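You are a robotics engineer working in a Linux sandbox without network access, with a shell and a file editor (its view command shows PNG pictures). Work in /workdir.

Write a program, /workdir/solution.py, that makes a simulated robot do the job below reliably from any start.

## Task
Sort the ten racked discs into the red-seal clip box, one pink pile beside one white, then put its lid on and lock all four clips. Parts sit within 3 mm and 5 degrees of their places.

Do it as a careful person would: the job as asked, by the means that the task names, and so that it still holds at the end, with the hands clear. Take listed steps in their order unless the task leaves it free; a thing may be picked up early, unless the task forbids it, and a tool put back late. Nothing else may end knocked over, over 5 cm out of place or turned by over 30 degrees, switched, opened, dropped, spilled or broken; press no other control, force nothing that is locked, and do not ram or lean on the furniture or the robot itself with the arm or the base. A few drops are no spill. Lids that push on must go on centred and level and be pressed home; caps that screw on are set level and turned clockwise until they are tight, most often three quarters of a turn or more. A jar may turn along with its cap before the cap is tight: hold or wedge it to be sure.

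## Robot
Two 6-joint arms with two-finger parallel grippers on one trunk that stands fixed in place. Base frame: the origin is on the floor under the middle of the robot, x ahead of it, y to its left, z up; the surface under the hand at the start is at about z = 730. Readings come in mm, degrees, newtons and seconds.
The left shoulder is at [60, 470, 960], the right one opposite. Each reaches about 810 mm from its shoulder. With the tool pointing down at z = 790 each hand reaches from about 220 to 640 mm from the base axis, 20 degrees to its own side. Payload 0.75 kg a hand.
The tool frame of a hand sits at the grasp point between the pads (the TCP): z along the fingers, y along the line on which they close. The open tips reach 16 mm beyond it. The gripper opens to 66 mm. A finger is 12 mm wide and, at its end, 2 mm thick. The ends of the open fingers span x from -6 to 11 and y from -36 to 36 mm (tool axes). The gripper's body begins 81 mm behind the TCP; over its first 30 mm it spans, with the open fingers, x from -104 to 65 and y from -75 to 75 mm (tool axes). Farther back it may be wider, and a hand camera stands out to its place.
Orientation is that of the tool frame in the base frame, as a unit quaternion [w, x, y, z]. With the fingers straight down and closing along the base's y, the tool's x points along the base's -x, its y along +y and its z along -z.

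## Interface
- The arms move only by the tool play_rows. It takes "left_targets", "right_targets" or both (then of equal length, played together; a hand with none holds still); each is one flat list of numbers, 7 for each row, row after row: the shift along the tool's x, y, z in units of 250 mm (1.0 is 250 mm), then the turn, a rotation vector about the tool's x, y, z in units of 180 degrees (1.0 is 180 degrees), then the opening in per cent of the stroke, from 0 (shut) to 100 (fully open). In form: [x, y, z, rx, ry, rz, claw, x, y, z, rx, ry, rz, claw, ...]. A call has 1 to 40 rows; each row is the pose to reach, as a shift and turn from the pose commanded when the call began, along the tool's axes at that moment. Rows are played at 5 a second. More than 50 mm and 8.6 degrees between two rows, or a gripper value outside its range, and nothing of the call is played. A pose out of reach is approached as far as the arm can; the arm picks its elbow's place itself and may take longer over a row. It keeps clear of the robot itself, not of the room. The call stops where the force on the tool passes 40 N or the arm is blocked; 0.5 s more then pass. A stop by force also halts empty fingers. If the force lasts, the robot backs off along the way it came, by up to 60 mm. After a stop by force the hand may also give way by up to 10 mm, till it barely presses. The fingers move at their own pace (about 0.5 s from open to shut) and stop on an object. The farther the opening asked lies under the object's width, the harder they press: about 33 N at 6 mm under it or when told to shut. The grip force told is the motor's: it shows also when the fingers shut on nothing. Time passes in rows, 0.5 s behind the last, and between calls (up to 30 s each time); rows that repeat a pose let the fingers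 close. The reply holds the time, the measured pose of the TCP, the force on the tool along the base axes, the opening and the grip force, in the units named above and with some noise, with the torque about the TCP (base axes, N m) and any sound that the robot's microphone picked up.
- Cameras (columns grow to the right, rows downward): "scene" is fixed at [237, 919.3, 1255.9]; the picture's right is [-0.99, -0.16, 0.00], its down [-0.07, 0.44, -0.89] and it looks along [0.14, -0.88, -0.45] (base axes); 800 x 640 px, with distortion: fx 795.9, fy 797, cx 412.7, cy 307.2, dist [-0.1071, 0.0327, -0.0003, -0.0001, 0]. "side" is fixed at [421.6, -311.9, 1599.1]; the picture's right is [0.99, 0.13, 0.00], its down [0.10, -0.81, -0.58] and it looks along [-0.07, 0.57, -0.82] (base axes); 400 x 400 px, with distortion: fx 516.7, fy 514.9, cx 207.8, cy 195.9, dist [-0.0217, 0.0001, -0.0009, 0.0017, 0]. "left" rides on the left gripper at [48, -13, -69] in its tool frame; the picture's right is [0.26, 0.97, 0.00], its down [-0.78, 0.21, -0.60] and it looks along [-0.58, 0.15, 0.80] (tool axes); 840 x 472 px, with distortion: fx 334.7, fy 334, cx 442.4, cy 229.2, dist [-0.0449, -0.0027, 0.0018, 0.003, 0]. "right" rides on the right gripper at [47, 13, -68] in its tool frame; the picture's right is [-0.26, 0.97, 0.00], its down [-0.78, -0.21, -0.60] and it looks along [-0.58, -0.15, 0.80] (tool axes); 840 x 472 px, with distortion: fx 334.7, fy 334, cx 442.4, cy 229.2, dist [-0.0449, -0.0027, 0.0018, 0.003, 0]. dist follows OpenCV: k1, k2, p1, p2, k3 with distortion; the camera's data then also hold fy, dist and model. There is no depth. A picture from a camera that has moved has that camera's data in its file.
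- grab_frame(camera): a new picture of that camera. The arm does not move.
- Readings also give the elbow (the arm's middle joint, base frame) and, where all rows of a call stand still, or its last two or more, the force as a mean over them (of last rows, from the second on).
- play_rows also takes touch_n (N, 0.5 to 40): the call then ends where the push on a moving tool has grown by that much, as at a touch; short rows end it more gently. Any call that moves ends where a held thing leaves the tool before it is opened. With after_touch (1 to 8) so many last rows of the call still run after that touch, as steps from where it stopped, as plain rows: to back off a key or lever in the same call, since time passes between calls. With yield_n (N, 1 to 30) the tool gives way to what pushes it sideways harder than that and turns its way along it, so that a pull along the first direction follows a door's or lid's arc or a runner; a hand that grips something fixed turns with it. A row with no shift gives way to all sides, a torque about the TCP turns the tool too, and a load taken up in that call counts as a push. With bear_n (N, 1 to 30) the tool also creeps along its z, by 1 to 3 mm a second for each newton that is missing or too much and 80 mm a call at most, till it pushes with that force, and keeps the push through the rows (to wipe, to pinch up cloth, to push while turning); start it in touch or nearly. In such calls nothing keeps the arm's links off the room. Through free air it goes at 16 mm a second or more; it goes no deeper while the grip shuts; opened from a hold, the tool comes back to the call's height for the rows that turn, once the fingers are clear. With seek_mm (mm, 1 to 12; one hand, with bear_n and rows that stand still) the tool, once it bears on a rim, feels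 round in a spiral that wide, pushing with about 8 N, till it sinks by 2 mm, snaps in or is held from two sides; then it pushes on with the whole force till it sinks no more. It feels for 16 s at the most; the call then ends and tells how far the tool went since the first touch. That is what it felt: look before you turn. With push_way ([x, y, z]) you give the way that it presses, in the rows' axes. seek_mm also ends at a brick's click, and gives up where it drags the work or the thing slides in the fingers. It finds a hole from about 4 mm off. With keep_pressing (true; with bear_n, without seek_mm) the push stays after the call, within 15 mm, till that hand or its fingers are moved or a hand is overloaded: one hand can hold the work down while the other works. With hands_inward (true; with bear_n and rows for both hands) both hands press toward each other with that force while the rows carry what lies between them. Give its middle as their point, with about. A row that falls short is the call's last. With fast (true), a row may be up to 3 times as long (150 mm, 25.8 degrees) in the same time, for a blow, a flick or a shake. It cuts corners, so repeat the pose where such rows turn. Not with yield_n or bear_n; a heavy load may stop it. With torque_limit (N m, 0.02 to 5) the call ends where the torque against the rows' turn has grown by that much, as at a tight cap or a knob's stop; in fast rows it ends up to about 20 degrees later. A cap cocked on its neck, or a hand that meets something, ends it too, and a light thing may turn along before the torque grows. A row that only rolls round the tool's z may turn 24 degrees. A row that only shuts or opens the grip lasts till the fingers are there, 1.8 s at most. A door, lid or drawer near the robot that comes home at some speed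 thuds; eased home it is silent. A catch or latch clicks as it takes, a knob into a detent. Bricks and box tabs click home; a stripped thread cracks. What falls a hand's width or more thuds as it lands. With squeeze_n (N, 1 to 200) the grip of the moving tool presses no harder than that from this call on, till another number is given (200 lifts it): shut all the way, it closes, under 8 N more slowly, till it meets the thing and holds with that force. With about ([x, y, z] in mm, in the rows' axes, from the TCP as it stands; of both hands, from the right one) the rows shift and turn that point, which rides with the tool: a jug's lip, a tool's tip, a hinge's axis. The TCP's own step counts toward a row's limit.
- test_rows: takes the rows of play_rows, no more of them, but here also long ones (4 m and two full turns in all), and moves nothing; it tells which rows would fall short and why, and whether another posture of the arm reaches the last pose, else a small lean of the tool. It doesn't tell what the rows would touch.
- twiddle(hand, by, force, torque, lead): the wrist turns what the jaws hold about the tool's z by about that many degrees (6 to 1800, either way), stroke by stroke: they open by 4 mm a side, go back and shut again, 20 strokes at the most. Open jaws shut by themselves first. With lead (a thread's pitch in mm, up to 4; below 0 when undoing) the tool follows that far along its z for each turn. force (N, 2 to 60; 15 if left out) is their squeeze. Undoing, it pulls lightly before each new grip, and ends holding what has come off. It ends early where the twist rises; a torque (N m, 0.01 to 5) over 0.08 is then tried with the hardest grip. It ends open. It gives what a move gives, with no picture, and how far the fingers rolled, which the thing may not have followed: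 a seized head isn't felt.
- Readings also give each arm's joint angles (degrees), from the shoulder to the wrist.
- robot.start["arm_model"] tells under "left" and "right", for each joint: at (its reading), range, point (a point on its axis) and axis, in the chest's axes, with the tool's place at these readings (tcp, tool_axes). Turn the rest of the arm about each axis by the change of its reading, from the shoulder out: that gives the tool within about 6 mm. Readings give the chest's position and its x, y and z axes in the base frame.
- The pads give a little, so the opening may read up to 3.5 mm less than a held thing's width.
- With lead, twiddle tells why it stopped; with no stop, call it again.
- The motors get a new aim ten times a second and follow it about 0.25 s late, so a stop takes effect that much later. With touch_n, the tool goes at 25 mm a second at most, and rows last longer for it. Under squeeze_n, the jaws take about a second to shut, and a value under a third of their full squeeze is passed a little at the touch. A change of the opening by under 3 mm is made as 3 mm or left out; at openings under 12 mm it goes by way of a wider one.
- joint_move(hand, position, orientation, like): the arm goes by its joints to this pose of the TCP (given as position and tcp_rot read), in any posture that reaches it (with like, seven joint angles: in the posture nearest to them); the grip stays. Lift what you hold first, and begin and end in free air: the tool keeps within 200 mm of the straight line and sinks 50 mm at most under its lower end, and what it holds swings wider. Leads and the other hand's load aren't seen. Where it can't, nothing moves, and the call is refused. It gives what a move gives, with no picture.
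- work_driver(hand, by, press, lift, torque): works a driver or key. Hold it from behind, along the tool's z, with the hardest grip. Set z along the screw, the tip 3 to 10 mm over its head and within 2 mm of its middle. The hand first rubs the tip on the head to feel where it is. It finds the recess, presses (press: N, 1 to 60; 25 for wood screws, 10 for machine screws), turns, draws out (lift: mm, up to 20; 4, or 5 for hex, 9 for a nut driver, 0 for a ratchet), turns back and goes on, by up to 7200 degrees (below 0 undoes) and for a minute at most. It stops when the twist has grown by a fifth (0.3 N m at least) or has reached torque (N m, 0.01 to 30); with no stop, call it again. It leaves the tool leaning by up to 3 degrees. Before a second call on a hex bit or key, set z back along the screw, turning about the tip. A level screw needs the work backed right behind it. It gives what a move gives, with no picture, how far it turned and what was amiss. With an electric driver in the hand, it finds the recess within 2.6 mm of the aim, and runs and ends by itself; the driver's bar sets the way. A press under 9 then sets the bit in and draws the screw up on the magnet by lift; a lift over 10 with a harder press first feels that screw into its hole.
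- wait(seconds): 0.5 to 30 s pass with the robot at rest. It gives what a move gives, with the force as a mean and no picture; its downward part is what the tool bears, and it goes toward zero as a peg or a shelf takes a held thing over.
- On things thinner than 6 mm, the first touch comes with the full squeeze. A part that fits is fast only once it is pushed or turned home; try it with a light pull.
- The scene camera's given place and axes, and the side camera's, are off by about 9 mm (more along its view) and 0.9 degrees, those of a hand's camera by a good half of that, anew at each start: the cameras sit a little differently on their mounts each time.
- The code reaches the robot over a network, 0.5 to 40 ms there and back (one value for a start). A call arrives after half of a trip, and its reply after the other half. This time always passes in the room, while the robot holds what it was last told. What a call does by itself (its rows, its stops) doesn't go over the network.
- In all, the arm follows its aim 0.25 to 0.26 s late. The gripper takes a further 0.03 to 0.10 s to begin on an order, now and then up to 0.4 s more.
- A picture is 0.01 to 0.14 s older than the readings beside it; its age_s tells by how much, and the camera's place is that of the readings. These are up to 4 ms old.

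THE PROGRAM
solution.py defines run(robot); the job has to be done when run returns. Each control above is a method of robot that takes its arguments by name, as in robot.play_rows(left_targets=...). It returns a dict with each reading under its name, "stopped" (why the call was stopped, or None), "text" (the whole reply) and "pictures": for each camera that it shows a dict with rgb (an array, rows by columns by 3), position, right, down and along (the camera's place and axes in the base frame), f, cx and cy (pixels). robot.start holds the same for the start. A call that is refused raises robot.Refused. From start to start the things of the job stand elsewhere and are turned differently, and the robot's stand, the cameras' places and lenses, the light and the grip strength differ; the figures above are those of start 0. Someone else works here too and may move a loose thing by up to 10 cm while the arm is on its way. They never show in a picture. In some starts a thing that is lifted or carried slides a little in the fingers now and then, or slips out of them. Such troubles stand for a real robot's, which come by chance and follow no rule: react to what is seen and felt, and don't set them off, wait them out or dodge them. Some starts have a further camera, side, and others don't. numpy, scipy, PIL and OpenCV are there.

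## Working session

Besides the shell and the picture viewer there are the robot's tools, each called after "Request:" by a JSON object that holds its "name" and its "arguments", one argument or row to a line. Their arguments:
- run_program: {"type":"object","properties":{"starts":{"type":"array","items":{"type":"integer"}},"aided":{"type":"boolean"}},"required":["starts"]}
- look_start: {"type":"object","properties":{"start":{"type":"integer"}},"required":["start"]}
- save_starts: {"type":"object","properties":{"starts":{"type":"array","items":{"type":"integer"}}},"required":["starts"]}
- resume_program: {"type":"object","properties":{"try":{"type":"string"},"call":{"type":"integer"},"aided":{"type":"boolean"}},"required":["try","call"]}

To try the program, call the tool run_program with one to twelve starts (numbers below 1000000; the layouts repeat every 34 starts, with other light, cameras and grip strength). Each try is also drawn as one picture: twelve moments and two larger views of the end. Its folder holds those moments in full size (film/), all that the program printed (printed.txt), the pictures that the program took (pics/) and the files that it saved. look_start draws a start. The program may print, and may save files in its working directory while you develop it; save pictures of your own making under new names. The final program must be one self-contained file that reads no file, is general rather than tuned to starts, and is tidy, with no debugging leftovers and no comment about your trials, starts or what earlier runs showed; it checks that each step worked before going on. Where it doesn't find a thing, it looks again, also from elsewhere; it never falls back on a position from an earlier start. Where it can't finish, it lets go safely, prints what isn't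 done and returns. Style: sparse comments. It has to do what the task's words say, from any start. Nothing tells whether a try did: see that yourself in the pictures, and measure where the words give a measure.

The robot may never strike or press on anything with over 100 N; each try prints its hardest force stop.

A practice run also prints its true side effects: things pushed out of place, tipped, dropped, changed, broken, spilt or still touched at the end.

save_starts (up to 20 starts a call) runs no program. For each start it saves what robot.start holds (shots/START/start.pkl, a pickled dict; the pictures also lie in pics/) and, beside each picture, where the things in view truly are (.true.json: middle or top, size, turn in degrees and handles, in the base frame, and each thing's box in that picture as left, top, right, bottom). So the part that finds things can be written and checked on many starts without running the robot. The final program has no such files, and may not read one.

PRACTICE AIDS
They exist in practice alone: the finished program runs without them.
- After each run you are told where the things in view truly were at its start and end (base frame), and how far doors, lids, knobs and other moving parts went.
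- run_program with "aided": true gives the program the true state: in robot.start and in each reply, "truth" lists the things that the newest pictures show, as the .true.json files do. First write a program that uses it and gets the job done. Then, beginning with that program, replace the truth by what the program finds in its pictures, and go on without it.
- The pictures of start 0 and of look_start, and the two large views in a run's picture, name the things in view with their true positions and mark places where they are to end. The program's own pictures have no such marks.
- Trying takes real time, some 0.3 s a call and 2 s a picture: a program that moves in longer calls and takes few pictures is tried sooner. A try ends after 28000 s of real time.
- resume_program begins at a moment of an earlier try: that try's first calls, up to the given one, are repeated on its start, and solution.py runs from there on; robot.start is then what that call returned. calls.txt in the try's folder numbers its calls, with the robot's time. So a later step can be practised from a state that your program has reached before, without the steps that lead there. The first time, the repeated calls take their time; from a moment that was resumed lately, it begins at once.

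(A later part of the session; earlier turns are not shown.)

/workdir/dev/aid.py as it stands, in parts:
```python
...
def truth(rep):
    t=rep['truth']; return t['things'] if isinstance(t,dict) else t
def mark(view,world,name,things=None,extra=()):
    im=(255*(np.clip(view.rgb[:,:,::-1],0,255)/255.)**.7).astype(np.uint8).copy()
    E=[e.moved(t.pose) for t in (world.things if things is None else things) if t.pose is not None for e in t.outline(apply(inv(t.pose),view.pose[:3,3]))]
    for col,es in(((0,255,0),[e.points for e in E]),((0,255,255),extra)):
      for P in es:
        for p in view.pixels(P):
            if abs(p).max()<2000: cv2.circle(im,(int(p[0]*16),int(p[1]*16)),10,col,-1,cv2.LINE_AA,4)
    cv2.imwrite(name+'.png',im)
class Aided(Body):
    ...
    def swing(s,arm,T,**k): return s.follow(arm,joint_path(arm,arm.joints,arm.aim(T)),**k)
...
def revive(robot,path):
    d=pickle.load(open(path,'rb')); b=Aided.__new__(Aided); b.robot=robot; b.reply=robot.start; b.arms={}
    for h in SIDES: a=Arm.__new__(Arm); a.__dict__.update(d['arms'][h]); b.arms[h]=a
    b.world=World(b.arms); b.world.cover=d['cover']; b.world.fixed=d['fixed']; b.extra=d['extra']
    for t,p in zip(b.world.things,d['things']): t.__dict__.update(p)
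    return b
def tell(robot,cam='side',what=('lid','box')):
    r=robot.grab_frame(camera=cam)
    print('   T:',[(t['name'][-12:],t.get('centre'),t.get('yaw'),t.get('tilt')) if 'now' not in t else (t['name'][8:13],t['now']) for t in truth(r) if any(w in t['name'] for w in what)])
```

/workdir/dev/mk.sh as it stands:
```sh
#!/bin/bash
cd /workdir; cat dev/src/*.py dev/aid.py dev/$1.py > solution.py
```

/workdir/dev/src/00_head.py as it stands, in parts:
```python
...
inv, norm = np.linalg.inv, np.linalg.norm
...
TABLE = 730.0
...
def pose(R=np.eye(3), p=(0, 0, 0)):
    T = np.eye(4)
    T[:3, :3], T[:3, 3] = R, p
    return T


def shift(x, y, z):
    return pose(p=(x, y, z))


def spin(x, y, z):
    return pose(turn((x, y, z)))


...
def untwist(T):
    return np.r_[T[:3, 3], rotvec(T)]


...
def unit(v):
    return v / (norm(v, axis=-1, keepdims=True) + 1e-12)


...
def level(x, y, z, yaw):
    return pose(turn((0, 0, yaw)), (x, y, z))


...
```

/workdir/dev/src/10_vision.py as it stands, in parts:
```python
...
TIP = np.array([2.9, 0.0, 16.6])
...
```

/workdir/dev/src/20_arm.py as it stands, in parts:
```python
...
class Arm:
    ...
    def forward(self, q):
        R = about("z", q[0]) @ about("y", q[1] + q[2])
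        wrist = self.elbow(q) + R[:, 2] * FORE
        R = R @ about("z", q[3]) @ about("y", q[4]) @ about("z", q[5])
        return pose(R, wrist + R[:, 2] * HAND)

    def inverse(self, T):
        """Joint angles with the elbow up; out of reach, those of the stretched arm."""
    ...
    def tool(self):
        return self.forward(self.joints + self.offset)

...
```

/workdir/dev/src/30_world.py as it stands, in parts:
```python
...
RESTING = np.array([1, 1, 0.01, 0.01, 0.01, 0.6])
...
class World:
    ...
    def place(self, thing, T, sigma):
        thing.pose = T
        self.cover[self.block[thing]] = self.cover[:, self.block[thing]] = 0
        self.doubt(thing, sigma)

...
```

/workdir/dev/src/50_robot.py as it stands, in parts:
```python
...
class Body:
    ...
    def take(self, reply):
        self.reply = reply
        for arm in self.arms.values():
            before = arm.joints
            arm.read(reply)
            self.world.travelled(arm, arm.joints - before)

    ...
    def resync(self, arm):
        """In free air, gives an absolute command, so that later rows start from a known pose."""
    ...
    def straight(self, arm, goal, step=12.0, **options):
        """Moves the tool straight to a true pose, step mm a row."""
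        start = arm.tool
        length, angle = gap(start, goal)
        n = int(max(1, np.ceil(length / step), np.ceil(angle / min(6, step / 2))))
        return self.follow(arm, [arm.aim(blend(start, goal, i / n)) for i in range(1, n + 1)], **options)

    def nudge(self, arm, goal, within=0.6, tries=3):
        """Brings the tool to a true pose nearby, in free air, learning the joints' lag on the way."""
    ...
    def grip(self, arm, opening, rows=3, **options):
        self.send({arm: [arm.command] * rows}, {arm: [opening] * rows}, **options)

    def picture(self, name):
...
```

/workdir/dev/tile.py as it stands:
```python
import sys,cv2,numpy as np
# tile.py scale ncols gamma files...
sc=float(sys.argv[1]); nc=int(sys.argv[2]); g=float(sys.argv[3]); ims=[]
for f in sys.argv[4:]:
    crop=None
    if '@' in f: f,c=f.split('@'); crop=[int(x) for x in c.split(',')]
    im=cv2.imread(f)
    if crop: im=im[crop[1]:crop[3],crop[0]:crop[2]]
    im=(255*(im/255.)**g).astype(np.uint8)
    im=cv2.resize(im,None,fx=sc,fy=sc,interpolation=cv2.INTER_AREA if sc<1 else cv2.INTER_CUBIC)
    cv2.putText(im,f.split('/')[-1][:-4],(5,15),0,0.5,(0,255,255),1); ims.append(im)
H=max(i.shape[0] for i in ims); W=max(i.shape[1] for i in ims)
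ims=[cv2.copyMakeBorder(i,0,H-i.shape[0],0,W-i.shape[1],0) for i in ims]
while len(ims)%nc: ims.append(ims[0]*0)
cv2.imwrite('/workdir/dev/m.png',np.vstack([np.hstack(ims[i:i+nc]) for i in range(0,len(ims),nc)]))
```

Request:
{"name": "resume_program", "arguments": {
  "try": "007_start17",
  "call": 37,
  "aided": true
}}

```text
start 17: the program ran to its end; ended at 73 s after 40 calls; force stops 0; side effects: none; picture: runs/008_start17/film.png
truly, at the start (base frame, mm): red-seal clip box middle [358.0, 193.0, 760.0], turned -84.0 degrees; greeting disc middle [265.0, 352.0, 775.0], turned -75.0 degrees; greeting disc middle [300.0, 361.0, 775.0], turned -75.0 degrees; greeting disc middle [335.0, 371.0, 775.0], turned -75.0 degrees; greeting disc middle [370.0, 380.0, 775.0], turned -75.0 degrees; greeting disc middle [404.0, 389.0, 775.0], turned -75.0 degrees; greeting disc middle [261.0, 45.0, 775.0], turned -98.0 degrees; greeting disc middle [296.0, 40.0, 775.0], turned -98.0 degrees; greeting disc middle [332.0, 35.0, 775.0], turned -98.0 degrees; greeting disc middle [368.0, 30.0, 775.0], turned -98.0 degrees; greeting disc middle [403.0, 25.0, 775.0], turned -98.0 degrees; red-seal lid middle [493.0, 197.0, 776.0], turned -84.0 degrees; disc rack middle [332.0, 35.0, 744.0], turned -98.0 degrees; red lid four-dot clip middle [429.0, 191.0, 780.0], turned to 0.0 degrees (shut 90.0, open 0.0); red lid one-dot clip middle [503.0, 105.0, 780.0], turned to 0.0 degrees (shut 90.0, open 0.0); disc rack middle [335.0, 371.0, 744.0], turned -75.0 degrees
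truly, at the end (base frame, mm): red-seal clip box middle [309.0, 181.0, 760.0], turned -85.0 degrees; greeting disc middle [265.0, 352.0, 775.0], turned -75.0 degrees; greeting disc middle [300.0, 361.0, 775.0], turned -75.0 degrees; greeting disc middle [335.0, 371.0, 775.0], turned -75.0 degrees; greeting disc middle [370.0, 380.0, 775.0], turned -75.0 degrees; greeting disc middle [404.0, 389.0, 775.0], turned -75.0 degrees; greeting disc middle [261.0, 45.0, 775.0], turned -98.0 degrees; greeting disc middle [296.0, 40.0, 775.0], turned -98.0 degrees; greeting disc middle [332.0, 35.0, 775.0], turned -98.0 degrees; greeting disc middle [368.0, 30.0, 775.0], turned -98.0 degrees; greeting disc middle [403.0, 25.0, 775.0], turned -98.0 degrees; red-seal lid middle [309.0, 181.0, 792.0], turned -85.0 degrees; red lid four-dot clip middle [244.0, 175.0, 796.0], turned to -1.6 degrees (shut 90.0, open 0.0); red lid three-dot clip middle [300.0, 273.0, 795.0], turned to 0.0 degrees (shut 90.0, open 0.0); red lid two-dot clip middle [374.0, 187.0, 795.0], turned to 0.0 degrees (shut 90.0, open 0.0); red lid one-dot clip middle [318.0, 89.0, 795.0], turned to 0.0 degrees (shut 90.0, open 0.0)
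truly, parts that move: red lid four-dot clip turns from 90 (shut) to 0 (open) degrees: 0 at the start, -1.6 to 0.1 on the way, -1.6 at the end; red lid one-dot clip turns from 90 (shut) to 0 (open) degrees: 0 at the start, 0 to 0 on the way, 0 at the end; red lid three-dot clip turns from 90 (shut) to 0 (open) degrees: 0 at the start, 0 to 0 on the way, 0 at the end; red lid two-dot clip turns from 90 (shut) to 0 (open) degrees: 0 at the start, 0 to 0 on the way, 0 at the end
)]
2 [ 0.4 -0.6 -2.1  0.1  0.1 -0.2] [-5.   5.5  5.1] 
   T: [('eal clip box', [304.0, 185.0, 760.0], -84.0, 0), ('red-seal lid', [304.0, 185.0, 792.0], -85.0, 0), ('four-', -1.6), ('three', 0.0), ('two-d', 0.0), ('one-d', 0.0)]
0 [-0.  -0.2 -2.   0.   0.2 -0.2] [-2.   2.6 16.8] 
   T: [('eal clip box', [304.0, 185.0, 760.0], -85.0, 0), ('red-seal lid', [304.0, 185.0, 792.0], -85.0, 0), ('four-', -1.6), ('three', 0.0), ('two-d', 0.0), ('one-d', 0.0)]
-2 [-0.   0.1 -2.1 -0.   0.1 -0.2] [-2.6  3.8 22.5] 
   T: [('eal clip box', [304.0, 185.0, 760.0], -85.0, 0), ('red-seal lid', [304.0, 185.0, 792.0], -85.0, 0), ('four-', -1.6), ('three', 0.0), ('two-d', 0.0), ('one-d', 0.0)]
-4 [-0.5  0.4 -1.8 -0.3 -0.2 -0.2] [-2.6  4.5 27.8] 
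   T: [('eal clip box', [305.0, 184.0, 760.0], -85.0, 0), ('red-seal lid', [305.0, 184.0, 792.0], -85.0, 0), ('four-', -1.6), ('three', 0.0), ('two-d', 0.0), ('one-d', 0.0)]
-7 [-1.6  0.9 -1.4 -0.4 -0.5 -0.2] [-6.7  8.3 32.1] 
   T: [('eal clip box', [305.0, 183.0, 760.0], -85.0, 0), ('red-seal lid', [305.0, 183.0, 792.0], -85.0, 0), ('four-', -1.6), ('three', 0.0), ('two-d', 0.0), ('one-d', 0.0)]
p_on [('rack', 0, 0.0), ('box', 30, 0.37), ('lid', 37, 0.34)] corr [0. 0. 0.]
   T: [('eal clip box', [309.0, 181.0, 760.0], -85.0, 0), ('red-seal lid', [309.0, 181.0, 792.0], -85.0, 0), ('four-', -1.6), ('three', 0.0), ('two-d', 0.0), ('one-d', 0.0)]
   T: [('eal clip box', [309.0, 181.0, 760.0], -85.0, 0), ('red-seal lid', [309.0, 181.0, 792.0], -85.0, 0), ('four-', -1.6), ('three', 0.0), ('two-d', 0.0), ('one-d', 0.0)]
p_off [('rack', 0, 0.0), ('box', 40, 0.35), ('lid', 37, 0.34)] corr [0. 0. 0.]
time_s: 73.2
left_position: [249.3, 229.2, 850.1]
left_tcp_rot: [0.009, 0.698, 0.716, -0.012]
left_wrist_force: [0.9, -0.7, -8.4]
left_mean force: [0.29, -0.69, -7.96]
left_torque: [-0.23, -0.16, 0.05]
left_gripper_width: 20.6
left_grasp_force: 0.0
left_joint angles: [51.1, 4.5, 0.0, 128.5, 1.6, 45.8, -38.6]
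left_elbow: [111.9, 406.0, 1253.9]
right_position: [328.5, -420.6, 1020.2]
right_tcp_rot: [0.005, 0.001, 1.0, 0.0]
right_wrist_force: [1.1, 0.7, -0.4]
right_mean force: [0.79, 0.22, -0.08]
right_torque: [0.01, 0.02, -0.04]
right_gripper_width: 66.0
right_grasp_force: 0.1
right_joint angles: [10.5, -16.0, 0.0, 114.6, -0.1, 80.9, 10.5]
right_elbow: [35.1, -475.0, 1264.9]
left joints allow a turn about the tool's z of: [130.0, -210.0]
chest position: [0.1, 0.1, 960.0]
chest axes: [[1.0, 0.0, 0.0], [0.0, 1.0, 0.0], [0.0, 0.0, 1.0]]
dump on t 73.2
```

```bash
cd /workdir; head -16 runs/008_start17/printed.txt | cut -c1-220; tail -3 runs/008_start17/calls.txt; ls runs/008_start17/pics | grep scene; python3 dev/tile.py 0.8 2 1 runs/008_start17/{p40,p7,p_off}.png $(ls runs/008_start17/pics/*scene.png | tail -1)@200,200,800,640
```

```text
p0 [('rack', 0, 0.0), ('box', 47, 0.58), ('lid', 37, 0.34)] corr [ 0.5  1.4 -0.3]
p40 [('rack', 0, 0.0), ('box', 26, 0.27), ('lid', 37, 0.34)] corr [0. 0. 0.]
   T: [('eal clip box', [304.0, 185.0, 760.0], -85.0, 0), ('red-seal lid', [304.0, 186.0, 827.0], -85.0, 1), ('four-', -1.6), ('three', 0.0), ('two-d', 0.0), ('one-d', 0.0)]
p15 [('rack', 0, 0.0), ('box', 36, 0.42), ('lid', 37, 0.34)] corr [0. 0. 0.]
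   T: [('eal clip box', [304.0, 185.0, 760.0], -85.0, 0), ('red-seal lid', [305.0, 185.0, 805.0], -85.0, 1), ('four-', -1.6), ('three', 0.0), ('two-d', 0.0), ('one-d', 0.0)]
p7 [('rack', 0, 0.0), ('box', 32, 0.34), ('lid', 37, 0.34)] corr [0. 0. 0.]
   T: [('eal clip box', [304.0, 185.0, 760.0], -85.0, 0), ('red-seal lid', [304.0, 185.0, 795.0], -84.0, 1), ('four-', -1.6), ('three', 0.0), ('two-d', 0.0), ('one-d', 0.0)]
4 [-0.6 -0.  -3.9 -0.2 -0.2 -0. ] [-0.4  0.8  3.3] 
   T: [('eal clip box', [304.0, 184.0, 760.0], -85.0, 0), ('red-seal lid', [305.0, 184.0, 794.0], -85.0, 0), ('four-', -1.6), ('three', 0.0), ('two-d', 0.0), ('one-d', 0.0)]
2 [ 0.4 -0.6 -2.1  0.1  0.1 -0.2] [-5.   5.5  5.1] 
   T: [('eal clip box', [304.0, 185.0, 760.0], -84.0, 0), ('red-seal lid', [304.0, 185.0, 792.0], -85.0, 0), ('four-', -1.6), ('three', 0.0), ('two-d', 0.0), ('one-d', 0.0)]
0 [-0.  -0.2 -2.   0.   0.2 -0.2] [-2.   2.6 16.8] 
   T: [('eal clip box', [304.0, 185.0, 760.0], -85.0, 0), ('red-seal lid', [304.0, 185.0, 792.0], -85.0, 0), ('four-', -1.6), ('three', 0.0), ('two-d', 0.0), ('one-d', 0.0)]
-2 [-0.   0.1 -2.1 -0.   0.1 -0.2] [-2.6  3.8 22.5] 
   T: [('eal clip box', [304.0, 185.0, 760.0], -85.0, 0), ('red-seal lid', [304.0, 185.0, 792.0], -85.0, 0), ('four-', -1.6), ('three', 0.0), ('two-d', 0.0), ('one-d', 0.0)]
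-4 [-0.5  0.4 -1.8 -0.3 -0.2 -0.2] [-2.6  4.5 27.8] 
75 73.2 s grab_frame
76 73.2 s grab_frame
77 73.3 s grab_frame
044_scene.json
044_scene.png
089_scene.json
089_scene.png
```

View /workdir/dev/m.png

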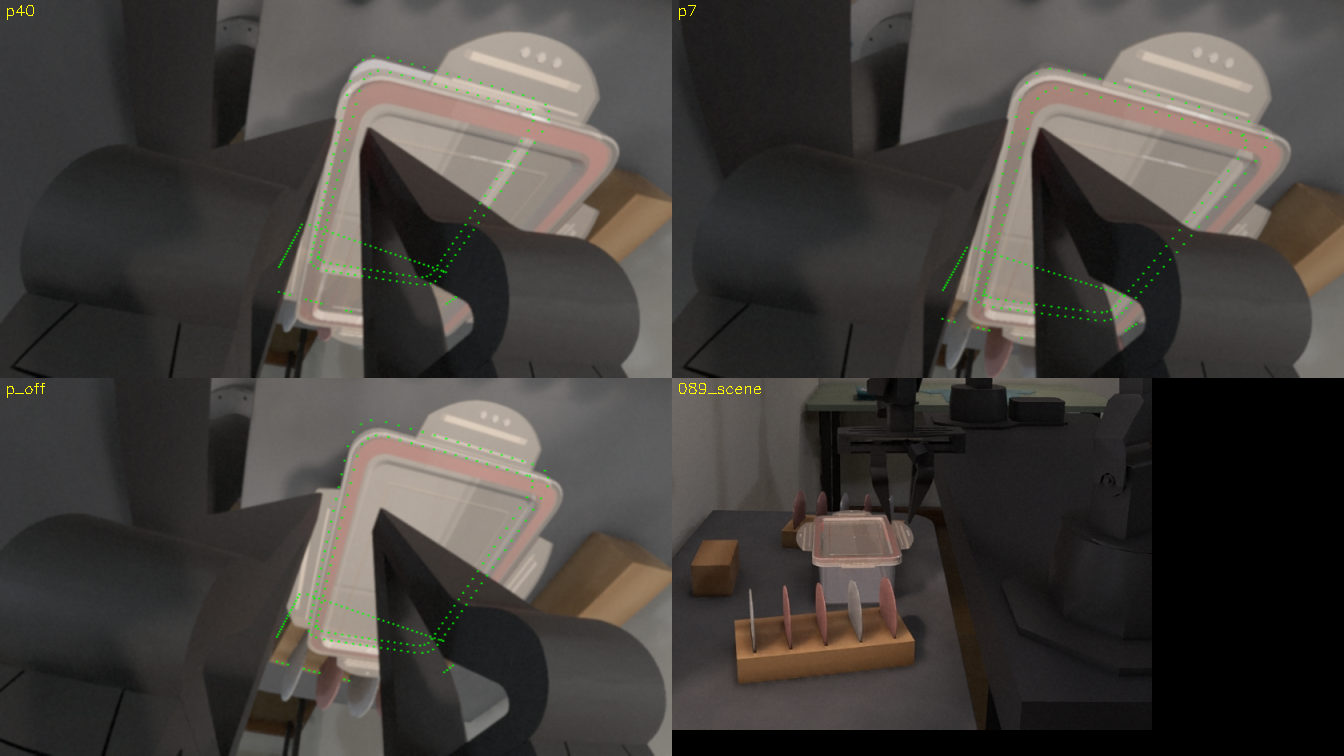

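```bash
cd /workdir; cat >> dev/aid.py <<'EOF'
def flap_frame(B,k): return B@spin(0,0,90*k)@shift(83 if k%2==0 else 54.4,0,64.0)
def straddle(F,inner,outer,flip,phi=0):
    a,c=np.array([inner[0],0,inner[1]]),np.array([outer[0],0,outer[1]]); y=unit(c-a); z=np.cross(Y,y); z*=-np.sign(z[2]); y=y*(1 if flip else -1)
    return F@pose(np.array([np.cross(y,z),y,z]).T,(a+c)/2)@spin(0,phi,0)@shift(*-TIP),norm(c-a)
def sound(b):
    return [l for l in b.reply['text'].split('\n') if not l.startswith(('left','right','chest','time'))]
EOF
cat > dev/e6.py <<'EOF'
def run(robot):
    b=revive(robot,'/workdir/runs/008_start17/on.pkl'); w=b.world; arm=b.arms['left']
    w.place(w.box,level(309,181,TABLE,-85),RESTING); w.lid.pose=None
    for k in(3,2):
        F=flap_frame(w.box.pose,k); inner=(-38,3)
        arc=lambda a:(1.5*np.sin(np.radians(a))+15*np.cos(np.radians(a)),1.5*np.cos(np.radians(a))-15*np.sin(np.radians(a)))
        flip=min((0,1),key=lambda f:abs(arm.inverse(straddle(F,inner,arc(0),f)[0])[5]))
        T,o=straddle(F,inner,arc(-15),flip); b.straight(arm,shift(0,0,30)@arm.tool); b.swing(arm,shift(0,0,40)@T,opening=o); b.straight(arm,T); b.nudge(arm,T)
        for a in(0,15,30,45,60,70,80,90,100,110):
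            T,o=straddle(F,inner,arc(a),flip); b.straight(arm,T,3,opening=o,rest=2)
            print(k,a,round(o,1),arm.opening,b.reply['left_grasp_force'],untwist(inv(T)@arm.tool)[:3],arm.force,sound(b)); tell(robot)
            if a in(45,90): mark(b.picture('left'),w,f'f{k}_{a}',[])
        b.grip(arm,66); b.straight(arm,shift(0,0,40)@arm.tool,rest=2); tell(robot)
EOF
dev/mk.sh e6
```

```text
(no output)
```

Request:
{"name": "resume_program", "arguments": {
  "try": "008_start17",
  "call": 77,
  "aided": true
}}

```text
start 17: the program ran to its end; ended at 124 s after 61 calls; force stops 0; side effects: none; picture: runs/009_start17/film.png
truly, at the start (base frame, mm): red-seal clip box middle [358.0, 193.0, 760.0], turned -84.0 degrees; greeting disc middle [265.0, 352.0, 775.0], turned -75.0 degrees; greeting disc middle [300.0, 361.0, 775.0], turned -75.0 degrees; greeting disc middle [335.0, 371.0, 775.0], turned -75.0 degrees; greeting disc middle [370.0, 380.0, 775.0], turned -75.0 degrees; greeting disc middle [404.0, 389.0, 775.0], turned -75.0 degrees; greeting disc middle [261.0, 45.0, 775.0], turned -98.0 degrees; greeting disc middle [296.0, 40.0, 775.0], turned -98.0 degrees; greeting disc middle [332.0, 35.0, 775.0], turned -98.0 degrees; greeting disc middle [368.0, 30.0, 775.0], turned -98.0 degrees; greeting disc middle [403.0, 25.0, 775.0], turned -98.0 degrees; red-seal lid middle [493.0, 197.0, 776.0], turned -84.0 degrees; disc rack middle [332.0, 35.0, 744.0], turned -98.0 degrees; red lid four-dot clip middle [429.0, 191.0, 780.0], turned to 0.0 degrees (shut 90.0, open 0.0); red lid one-dot clip middle [503.0, 105.0, 780.0], turned to 0.0 degrees (shut 90.0, open 0.0); disc rack middle [335.0, 371.0, 744.0], turned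 -75.0 degrees
truly, at the end (base frame, mm): red-seal clip box middle [328.0, 166.0, 760.0], turned -84.0 degrees; greeting disc middle [265.0, 352.0, 775.0], turned -75.0 degrees; greeting disc middle [300.0, 361.0, 775.0], turned -75.0 degrees; greeting disc middle [335.0, 371.0, 775.0], turned -75.0 degrees; greeting disc middle [370.0, 380.0, 775.0], turned -75.0 degrees; greeting disc middle [404.0, 389.0, 775.0], turned -75.0 degrees; greeting disc middle [261.0, 45.0, 775.0], turned -98.0 degrees; greeting disc middle [296.0, 40.0, 775.0], turned -98.0 degrees; greeting disc middle [333.0, 34.0, 775.0], turned -98.0 degrees; greeting disc middle [368.0, 30.0, 775.0], turned -98.0 degrees; greeting disc middle [403.0, 25.0, 775.0], turned -98.0 degrees; red-seal lid middle [328.0, 166.0, 792.0], turned -84.0 degrees; red lid three-dot clip middle [319.0, 254.0, 787.0], turned to 55.6 degrees (shut 90.0, open 0.0); red lid four-dot clip middle [268.0, 160.0, 787.0], turned to 56.1 degrees (shut 90.0, open 0.0); red lid two-dot clip middle [393.0, 173.0, 795.0], turned to 0.1 degrees (shut 90.0, open 0.0); disc rack middle [335.0, 371.0, 744.0], turned -75.0 degrees
truly, parts that move: red lid four-dot clip turns from 90 (shut) to 0 (open) degrees: 0 at the start, -1.6 to 59.1 on the way, 56.1 at the end; red lid one-dot clip turns from 90 (shut) to 0 (open) degrees: 0 at the start, 0 to 0 on the way, 0 at the end; red lid three-dot clip turns from 90 (shut) to 0 (open) degrees: 0 at the start, 0 to 58.8 on the way, 55.6 at the end; red lid two-dot clip turns from 90 (shut) to 0 (open) degrees: 0 at the start, 0 to 0.1 on the way, 0.1 at the end
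 0.0), ('two-d', 0.0)]
   T: [('eal clip box', [326.0, 183.0, 760.0], -85.0, 0), ('red-seal lid', [326.0, 183.0, 792.0], -85.0, 0), ('four-', 56.1), ('one-d', 0.0), ('three', 0.0), ('two-d', 0.0)]
2 0 53.0 52.5 0.0 [-0.6 -0.6 -0.8] [ 7.3 -7.1 -5.4] []
   T: [('eal clip box', [326.0, 183.0, 760.0], -85.0, 0), ('red-seal lid', [326.0, 183.0, 792.0], -85.0, 0), ('three', 0.0), ('four-', 56.1), ('two-d', 0.0)]
2 15 53.2 52.5 0.0 [-0.8 -1.3 -1.1] [ 7.4 -6.7 -3.7] []
   T: [('eal clip box', [326.0, 183.0, 760.0], -85.0, 0), ('red-seal lid', [326.0, 183.0, 792.0], -85.0, 0), ('three', 15.5), ('four-', 56.1), ('two-d', 0.0)]
2 30 52.6 52.5 0.0 [-1.1 -1.2 -1.1] [ 8.1 -5.6 -5.1] []
   T: [('eal clip box', [326.0, 183.0, 760.0], -85.0, 0), ('red-seal lid', [326.0, 183.0, 792.0], -85.0, 0), ('three', 31.3), ('four-', 56.1), ('two-d', 0.1)]
2 45 51.2 52.5 0.4 [-1.3 -1.4 -1.2] [ 7.4 -4.8 -4.4] []
   T: [('eal clip box', [326.0, 182.0, 760.0], -85.0, 0), ('red-seal lid', [326.0, 182.0, 792.0], -85.0, 0), ('three', 44.0), ('four-', 56.1), ('two-d', 0.1)]
2 60 49.2 49.6 0.1 [-0.8 -1.1 -0.4] [1.4 0.4 7. ] []
   T: [('eal clip box', [326.0, 182.0, 760.0], -85.0, 0), ('red-seal lid', [326.0, 182.0, 792.0], -85.0, 0), ('three', 58.8), ('four-', 56.1), ('two-d', 0.1)]
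2 70 47.5 46.8 0.6 [-1.  -0.4 -0.2] [ 2.4 -0.5  5.5] []
   T: [('eal clip box', [327.0, 178.0, 760.0], -84.0, 0), ('red-seal lid', [327.0, 178.0, 792.0], -85.0, 0), ('three', 58.1), ('four-', 56.1), ('two-d', 0.1)]
2 80 45.6 46.8 0.3 [-1.1 -0.6  0.4] [1.6 0.5 5.7] []
   T: [('eal clip box', [327.0, 175.0, 760.0], -84.0, 0), ('red-seal lid', [327.0, 175.0, 792.0], -84.0, 0), ('three', 58.2), ('four-', 56.1), ('two-d', 0.1)]
2 90 43.4 43.7 0.1 [-0.7 -0.7 -0.2] [ 2.8 -1.6  2.8] []
   T: [('eal clip box', [328.0, 172.0, 760.0], -84.0, 0), ('red-seal lid', [328.0, 172.0, 792.0], -84.0, 0), ('three', 57.4), ('four-', 56.1), ('two-d', 0.1)]
2 100 41.0 40.6 0.0 [-0.5 -1.   0.3] [ 2.5 -0.3  5.2] []
   T: [('eal clip box', [328.0, 169.0, 760.0], -84.0, 0), ('red-seal lid', [328.0, 169.0, 792.0], -84.0, 0), ('three', 58.2), ('four-', 56.1), ('two-d', 0.1)]
2 110 38.5 37.7 0.1 [ 0.  -1.   0.2] [ 3.8 -0.8  2.8] []
   T: [('eal clip box', [328.0, 166.0, 760.0], -84.0, 0), ('red-seal lid', [328.0, 166.0, 792.0], -84.0, 0), ('three', 57.3), ('four-', 56.1), ('two-d', 0.1)]
   T: [('eal clip box', [328.0, 166.0, 760.0], -84.0, 0), ('red-seal lid', [328.0, 166.0, 792.0], -84.0, 0), ('three', 55.6), ('four-', 56.1), ('two-d', 0.1)]
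```

```bash
cd /workdir; cat runs/009_start17/printed.txt | sed "s/'eal clip box', //; s/'red-seal lid', //" | paste - - | cut -c1-260
```

```text
3 0 53.0 52.5 0.1 [-1.9 -0.6 -0.5] [ 6.6 -8.5 -4.3] []	   T: [([309.0, 181.0, 760.0], -84.0, 0), ([309.0, 181.0, 792.0], -85.0, 0), ('four-', 4.2), ('one-d', 0.0), ('three', 0.0), ('two-d', 0.0)]
3 15 53.2 52.5 0.1 [-2.5 -0.8 -1.4] [ 5.9 -8.5 -4.6] []	   T: [([309.0, 181.0, 760.0], -84.0, 0), ([309.0, 181.0, 792.0], -85.0, 0), ('four-', 16.4), ('one-d', 0.0), ('three', 0.0), ('two-d', 0.0)]
3 30 52.6 52.5 0.1 [-1.6 -0.  -1.9] [ 6.5 -9.2 -5.3] []	   T: [([309.0, 181.0, 760.0], -84.0, 0), ([309.0, 181.0, 792.0], -85.0, 0), ('four-', 31.5), ('one-d', 0.0), ('three', 0.0), ('two-d', 0.0)]
3 45 51.2 52.5 0.0 [-2.2  0.1 -1.5] [ 0.8 -0.7  5.2] []	   T: [([309.0, 181.0, 760.0], -84.0, 0), ([309.0, 181.0, 792.0], -85.0, 0), ('four-', 47.6), ('one-d', 0.0), ('three', 0.0), ('two-d', 0.0)]
3 60 49.2 49.5 0.6 [-2.1 -0.4 -1.7] [ 1.3 -1.7  4.3] []	   T: [([311.0, 181.0, 760.0], -84.0, 0), ([311.0, 181.0, 792.0], -85.0, 0), ('four-', 57.1), ('one-d', 0.0), ('three', 0.0), ('two-d', 0.0)]
3 70 47.5 46.6 0.3 [-1.6 -0.7 -1.5] [0.2 0.9 5.6] []	   T: [([314.0, 182.0, 760.0], -85.0, 0), ([314.0, 182.0, 792.0], -85.0, 0), ('four-', 57.6), ('one-d', 0.0), ('three', 0.0), ('two-d', 0.0)]
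3 80 45.6 46.6 0.4 [-2.1 -0.6 -1.9] [ 0.5 -2.3  4.1] []	   T: [([316.0, 182.0, 760.0], -85.0, 0), ([316.0, 182.0, 792.0], -85.0, 0), ('four-', 57.7), ('one-d', 0.0), ('three', 0.0), ('two-d', 0.0)]
3 90 43.4 43.5 0.3 [-1.6 -1.  -1.2] [-0.6  0.1  4.4] []	   T: [([319.0, 182.0, 760.0], -85.0, 0), ([319.0, 182.0, 792.0], -85.0, 0), ('four-', 59.1), ('one-d', 0.0), ('three', 0.0), ('two-d', 0.0)]
3 100 41.0 40.6 0.0 [-1.7 -0.2 -0.7] [-0.1 -1.6  4.7] []	   T: [([324.0, 183.0, 760.0], -85.0, 0), ([324.0, 183.0, 792.0], -85.0, 0), ('four-', 57.5), ('one-d', 0.0), ('three', 0.0), ('two-d', 0.0)]
3 110 38.5 37.6 0.0 [-1.6 -0.  -1.1] [ 0.8 -0.8  3.4] []	   T: [([326.0, 183.0, 760.0], -85.0, 0), ([326.0, 183.0, 792.0], -85.0, 0), ('four-', 56.7), ('one-d', 0.0), ('three', 0.0), ('two-d', 0.0)]
   T: [([326.0, 183.0, 760.0], -85.0, 0), ([326.0, 183.0, 792.0], -85.0, 0), ('four-', 56.1), ('one-d', 0.0), ('three', 0.0), ('two-d', 0.0)]	2 0 53.0 52.5 0.0 [-0.6 -0.6 -0.8] [ 7.3 -7.1 -5.4] []
   T: [([326.0, 183.0, 760.0], -85.0, 0), ([326.0, 183.0, 792.0], -85.0, 0), ('three', 0.0), ('four-', 56.1), ('two-d', 0.0)]	2 15 53.2 52.5 0.0 [-0.8 -1.3 -1.1] [ 7.4 -6.7 -3.7] []
   T: [([326.0, 183.0, 760.0], -85.0, 0), ([326.0, 183.0, 792.0], -85.0, 0), ('three', 15.5), ('four-', 56.1), ('two-d', 0.0)]	2 30 52.6 52.5 0.0 [-1.1 -1.2 -1.1] [ 8.1 -5.6 -5.1] []
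   T: [([326.0, 183.0, 760.0], -85.0, 0), ([326.0, 183.0, 792.0], -85.0, 0), ('three', 31.3), ('four-', 56.1), ('two-d', 0.1)]	2 45 51.2 52.5 0.4 [-1.3 -1.4 -1.2] [ 7.4 -4.8 -4.4] []
   T: [([326.0, 182.0, 760.0], -85.0, 0), ([326.0, 182.0, 792.0], -85.0, 0), ('three', 44.0), ('four-', 56.1), ('two-d', 0.1)]	2 60 49.2 49.6 0.1 [-0.8 -1.1 -0.4] [1.4 0.4 7. ] []
   T: [([326.0, 182.0, 760.0], -85.0, 0), ([326.0, 182.0, 792.0], -85.0, 0), ('three', 58.8), ('four-', 56.1), ('two-d', 0.1)]	2 70 47.5 46.8 0.6 [-1.  -0.4 -0.2] [ 2.4 -0.5  5.5] []
   T: [([327.0, 178.0, 760.0], -84.0, 0), ([327.0, 178.0, 792.0], -85.0, 0), ('three', 58.1), ('four-', 56.1), ('two-d', 0.1)]	2 80 45.6 46.8 0.3 [-1.1 -0.6  0.4] [1.6 0.5 5.7] []
   T: [([327.0, 175.0, 760.0], -84.0, 0), ([327.0, 175.0, 792.0], -84.0, 0), ('three', 58.2), ('four-', 56.1), ('two-d', 0.1)]	2 90 43.4 43.7 0.1 [-0.7 -0.7 -0.2] [ 2.8 -1.6  2.8] []
   T: [([328.0, 172.0, 760.0], -84.0, 0), ([328.0, 172.0, 792.0], -84.0, 0), ('three', 57.4), ('four-', 56.1), ('two-d', 0.1)]	2 100 41.0 40.6 0.0 [-0.5 -1.   0.3] [ 2.5 -0.3  5.2] []
   T: [([328.0, 169.0, 760.0], -84.0, 0), ([328.0, 169.0, 792.0], -84.0, 0), ('three', 58.2), ('four-', 56.1), ('two-d', 0.1)]	2 110 38.5 37.7 0.1 [ 0.  -1.   0.2] [ 3.8 -0.8  2.8] []
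   T: [([328.0, 166.0, 760.0], -84.0, 0), ([328.0, 166.0, 792.0], -84.0, 0), ('three', 57.3), ('four-', 56.1), ('two-d', 0.1)]	   T: [([328.0, 166.0, 760.0], -84.0, 0), ([328.0, 166.0, 792.0], -84.0, 0), ('three', 55.6), ('four-', 56.1), ('two-d', 0.1)]
```

```bash
cd /workdir; cat >> dev/aid.py <<'EOF'
def brief(robot,cam='side'):
    r=robot.grab_frame(camera=cam); o=[]
    for t in truth(r):
        if 'now' in t: o.append(f"{t['name'][8:11]}:{t['now']}")
        elif t['name'] in('red-seal clip box','red-seal lid'): o.append(f"{t['name'][-3:]}{[int(c) for c in t['centre']]}/{t['yaw']:.0f}/{t['tilt']}")
    return ' '.join(sorted(o))
def true_box(robot):
    for cam in('side','scene'):
        for t in truth(robot.grab_frame(camera=cam)):
            if t['name']=='red-seal clip box': return level(*t['centre'][:2],TABLE,t['yaw'])
EOF
cat > dev/e6.py <<'EOF'
def run(robot):
    b=revive(robot,'/workdir/runs/008_start17/on.pkl'); w=b.world; arm=b.arms['left']; w.lid.pose=None
    log=[]; take=b.take
    def rec(r): take(r); log.append((arm.command.copy(),arm.joints.copy(),arm.force.copy(),np.array(r['left_torque'])))
    for k,rin,press in((3,-32,12),(2,-32,6),(1,-32,12)):
        w.place(w.box,true_box(robot),RESTING)
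        F=flap_frame(w.box.pose,k)
        flip=min((0,1),key=lambda f:abs(arm.inverse(straddle(F,(rin,0),(15,0),f)[0])[5]))
        T,o=straddle(F,(rin,8),(16,6),flip); b.straight(arm,shift(0,0,30)@arm.tool); b.swing(arm,shift(0,0,40)@T,opening=o); b.straight(arm,T); b.nudge(arm,T)
        T,o=straddle(F,(rin,0),(15,-12),flip); b.straight(arm,T,3,opening=o); b.nudge(arm,T); print(k,'pre',arm.force,brief(robot))
        way=(arm.forward(arm.command)[:3,:3].T@-Z).tolist()
        r=robot.play_rows(left_targets=[0,0,0,0,0,0,o/.66]*6,bear_n=press,push_way=way,keep_pressing=True); b.take(r); print(' bear',(inv(F)@arm.tool@shift(*TIP))[:3,3],arm.force,sound(b),brief(robot))
        for d in(5,10,14,18):
            r=robot.play_rows(left_targets=[0,0,0,0,0,0,(o-d)/.66]*3,bear_n=press,push_way=way,keep_pressing=True); b.take(r); print(' ',d,(inv(F)@arm.tool@shift(*TIP))[:3,3],arm.opening,r['left_grasp_force'],arm.force,sound(b),brief(robot))
        r=robot.play_rows(left_targets=[0,0,0,0,0,0,o/.66]*2+[0,0,-.06,0,0,0,o/.66,0,0,-.15,0,0,0,o/.66]); b.take(r); b.resync(arm); arm.asked=o; print(' off',brief(robot))
EOF
dev/mk.sh e6
```

```text
(no output)
```

Request:
{"name": "resume_program", "arguments": {
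  "try": "008_start17",
  "call": 77,
  "aided": true
}}

```text
start 17: the program ran to its end; ended at 146 s after 71 calls; force stops 0; side effects: none; picture: runs/010_start17/film.png
truly, at the start (base frame, mm): red-seal clip box middle [358.0, 193.0, 760.0], turned -84.0 degrees; greeting disc middle [265.0, 352.0, 775.0], turned -75.0 degrees; greeting disc middle [300.0, 361.0, 775.0], turned -75.0 degrees; greeting disc middle [335.0, 371.0, 775.0], turned -75.0 degrees; greeting disc middle [370.0, 380.0, 775.0], turned -75.0 degrees; greeting disc middle [404.0, 389.0, 775.0], turned -75.0 degrees; greeting disc middle [261.0, 45.0, 775.0], turned -98.0 degrees; greeting disc middle [296.0, 40.0, 775.0], turned -98.0 degrees; greeting disc middle [332.0, 35.0, 775.0], turned -98.0 degrees; greeting disc middle [368.0, 30.0, 775.0], turned -98.0 degrees; greeting disc middle [403.0, 25.0, 775.0], turned -98.0 degrees; red-seal lid middle [493.0, 197.0, 776.0], turned -84.0 degrees; disc rack middle [332.0, 35.0, 744.0], turned -98.0 degrees; red lid four-dot clip middle [429.0, 191.0, 780.0], turned to 0.0 degrees (shut 90.0, open 0.0); red lid one-dot clip middle [503.0, 105.0, 780.0], turned to 0.0 degrees (shut 90.0, open 0.0); disc rack middle [335.0, 371.0, 744.0], turned -75.0 degrees
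truly, at the end (base frame, mm): red-seal clip box middle [307.0, 176.0, 760.0], turned -83.0 degrees; greeting disc middle [265.0, 352.0, 775.0], turned -75.0 degrees; greeting disc middle [300.0, 361.0, 775.0], turned -75.0 degrees; greeting disc middle [335.0, 371.0, 775.0], turned -75.0 degrees; greeting disc middle [370.0, 380.0, 775.0], turned -75.0 degrees; greeting disc middle [404.0, 389.0, 775.0], turned -75.0 degrees; greeting disc middle [261.0, 45.0, 775.0], turned -98.0 degrees; greeting disc middle [296.0, 40.0, 775.0], turned -98.0 degrees; greeting disc middle [332.0, 35.0, 775.0], turned -98.0 degrees; greeting disc middle [368.0, 30.0, 775.0], turned -98.0 degrees; greeting disc middle [403.0, 25.0, 775.0], turned -98.0 degrees; red-seal lid middle [307.0, 176.0, 792.0], turned -83.0 degrees; red lid two-dot clip middle [371.0, 184.0, 792.0], turned to 21.8 degrees (shut 90.0, open 0.0); red lid one-dot clip middle [318.0, 84.0, 795.0], turned to 0.0 degrees (shut 90.0, open 0.0); red lid three-dot clip middle [296.0, 265.0, 788.0], turned to 49.8 degrees (shut 90.0, open 0.0); red lid four-dot clip middle [252.0, 170.0, 785.0], turned to 90.0 degrees (shut 90.0, open 0.0)
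truly, parts that move: red lid four-dot clip turns from 90 (shut) to 0 (open) degrees: 0 at the start, -1.6 to 90 on the way, 90 at the end; red lid one-dot clip turns from 90 (shut) to 0 (open) degrees: 0 at the start, 0 to 0 on the way, 0 at the end; red lid three-dot clip turns from 90 (shut) to 0 (open) degrees: 0 at the start, 0 to 78.6 on the way, 49.8 at the end; red lid two-dot clip turns from 90 (shut) to 0 (open) degrees: 0 at the start, 0 to 65.7 on the way, 21.8 at the end
id[309, 181, 792]/-84/0 one:0.0 thr:0.0 two:0.0
 bear [-9.8  2.1 -7.6] [-3.3  8.  10. ] [] box[311, 179, 760]/-84/0 fou:52.7 lid[311, 179, 792]/-84/0 one:0.0 thr:0.0 two:0.0
  5 [-11.2   2.5  -6.9] 44.5 2.4 [-4.3  7.6 15. ] [] box[310, 178, 760]/-84/0 fou:60.0 lid[310, 178, 792]/-84/0 one:0.0 thr:0.0 two:0.0
  10 [-12.6   2.9  -6.6] 41.1 8.6 [-3.   5.8 17. ] [] box[310, 178, 760]/-84/0 fou:68.3 lid[310, 178, 792]/-84/0 one:0.0 thr:0.0 two:0.0
  14 [-13.7   3.1  -5.9] 37.1 8.6 [-3.2  8.  17.1] [] box[310, 178, 760]/-84/0 fou:80.4 lid[310, 178, 792]/-84/0 one:0.0 thr:0.0 two:0.0
  18 [-14.3   3.1  -5.8] 35.4 15.7 [-0.7  4.4 14.2] [] box[310, 178, 760]/-84/0 fou:86.8 lid[310, 178, 792]/-84/0 one:0.0 thr:0.0 two:0.0
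 off box[314, 178, 760]/-84/0 fou:90.0 lid[314, 178, 792]/-84/0 one:0.0 thr:0.0 two:0.1
2 pre [-6.1  3.   3.2] box[314, 178, 760]/-84/0 fou:90.0 lid[314, 178, 792]/-84/0 thr:46.7 two:0.1
 bear [-9.3 -0.8 -7.6] [-5.4  4.   3.3] [] box[315, 177, 760]/-84/0 fou:90.0 lid[315, 177, 792]/-85/0 thr:49.4 two:0.1
  5 [-11.1  -1.7  -7.2] 43.5 0.2 [-5.1  3.3 14.6] [] box[315, 178, 760]/-85/0 fou:90.0 lid[315, 178, 792]/-85/0 thr:58.4 two:0.1
  10 [-11.6  -2.   -6.7] 40.0 4.4 [-7.2  4.7 12.8] [] box[315, 178, 760]/-84/0 fou:90.0 lid[315, 178, 792]/-85/0 thr:63.7 two:0.1
  14 [-11.4  -2.2  -6.4] 37.1 7.2 [-0.6  1.1  8.6] [] box[315, 178, 760]/-84/0 fou:90.0 lid[315, 178, 792]/-85/0 thr:66.4 two:0.1
  18 [-12.   -2.6  -5.7] 31.6 4.9 [-1.3  1.9 11. ] [] box[315, 178, 760]/-85/0 fou:90.0 lid[315, 178, 792]/-85/0 thr:78.6 two:0.1
 off box[315, 177, 760]/-84/0 fou:90.0 lid[315, 177, 792]/-85/0 thr:49.8 two:0.1
1 pre [-2.3  2.4  2.7] box[315, 177, 760]/-84/0 fou:90.0 lid[315, 177, 792]/-85/0 one:0.0 thr:49.8 two:46.9
 bear [-8.7  0.  -8.6] [ 0.4  1.9 14.9] [] box[315, 176, 760]/-84/0 fou:90.0 lid[315, 176, 792]/-85/0 one:0.0 thr:49.8 two:50.9
  5 [-9.5 -0.9 -7.8] 44.7 4.4 [ 3.3 -1.3 15.8] [] box[317, 176, 760]/-84/0 fou:90.0 lid[317, 176, 792]/-85/0 one:0.0 thr:49.8 two:58.5
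  10 [-10.1  -1.1  -7.3] 41.0 7.2 [-0.8  1.7 15.3] [] box[317, 175, 760]/-84/0 fou:90.0 lid[317, 175, 792]/-84/0 one:0.0 thr:49.8 two:65.3
  14 [-9.  -1.9 -6.8] 36.6 5.0 [ 0.2  0.4 15.3] [] box[317, 175, 760]/-84/0 fou:90.0 lid[317, 175, 792]/-84/0 one:0.0 thr:49.8 two:65.7
  18 [-7.6 -1.9 -6. ] 32.3 5.5 [ 0.2  0.6 13.7] [] box[317, 175, 760]/-84/0 fou:90.0 lid[317, 175, 792]/-84/0 one:0.0 thr:49.8 two:65.3
 off box[307, 176, 760]/-83/0 fou:90.0 lid[307, 176, 792]/-83/0 one:0.0 thr:49.8 two:21.8
```

```bash
cd /workdir; cat runs/010_start17/printed.txt | head -12 | cut -c1-300
```

```text
3 pre [-2.9  5.3  2. ] box[309, 181, 760]/-84/0 fou:49.2 lid[309, 181, 792]/-84/0 one:0.0 thr:0.0 two:0.0
 bear [-9.8  2.1 -7.6] [-3.3  8.  10. ] [] box[311, 179, 760]/-84/0 fou:52.7 lid[311, 179, 792]/-84/0 one:0.0 thr:0.0 two:0.0
  5 [-11.2   2.5  -6.9] 44.5 2.4 [-4.3  7.6 15. ] [] box[310, 178, 760]/-84/0 fou:60.0 lid[310, 178, 792]/-84/0 one:0.0 thr:0.0 two:0.0
  10 [-12.6   2.9  -6.6] 41.1 8.6 [-3.   5.8 17. ] [] box[310, 178, 760]/-84/0 fou:68.3 lid[310, 178, 792]/-84/0 one:0.0 thr:0.0 two:0.0
  14 [-13.7   3.1  -5.9] 37.1 8.6 [-3.2  8.  17.1] [] box[310, 178, 760]/-84/0 fou:80.4 lid[310, 178, 792]/-84/0 one:0.0 thr:0.0 two:0.0
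  18 [-14.3   3.1  -5.8] 35.4 15.7 [-0.7  4.4 14.2] [] box[310, 178, 760]/-84/0 fou:86.8 lid[310, 178, 792]/-84/0 one:0.0 thr:0.0 two:0.0
 off box[314, 178, 760]/-84/0 fou:90.0 lid[314, 178, 792]/-84/0 one:0.0 thr:0.0 two:0.1
2 pre [-6.1  3.   3.2] box[314, 178, 760]/-84/0 fou:90.0 lid[314, 178, 792]/-84/0 thr:46.7 two:0.1
 bear [-9.3 -0.8 -7.6] [-5.4  4.   3.3] [] box[315, 177, 760]/-84/0 fou:90.0 lid[315, 177, 792]/-85/0 thr:49.4 two:0.1
  5 [-11.1  -1.7  -7.2] 43.5 0.2 [-5.1  3.3 14.6] [] box[315, 178, 760]/-85/0 fou:90.0 lid[315, 178, 792]/-85/0 thr:58.4 two:0.1
  10 [-11.6  -2.   -6.7] 40.0 4.4 [-7.2  4.7 12.8] [] box[315, 178, 760]/-84/0 fou:90.0 lid[315, 178, 792]/-85/0 thr:63.7 two:0.1
  14 [-11.4  -2.2  -6.4] 37.1 7.2 [-0.6  1.1  8.6] [] box[315, 178, 760]/-84/0 fou:90.0 lid[315, 178, 792]/-85/0 thr:66.4 two:0.1
```

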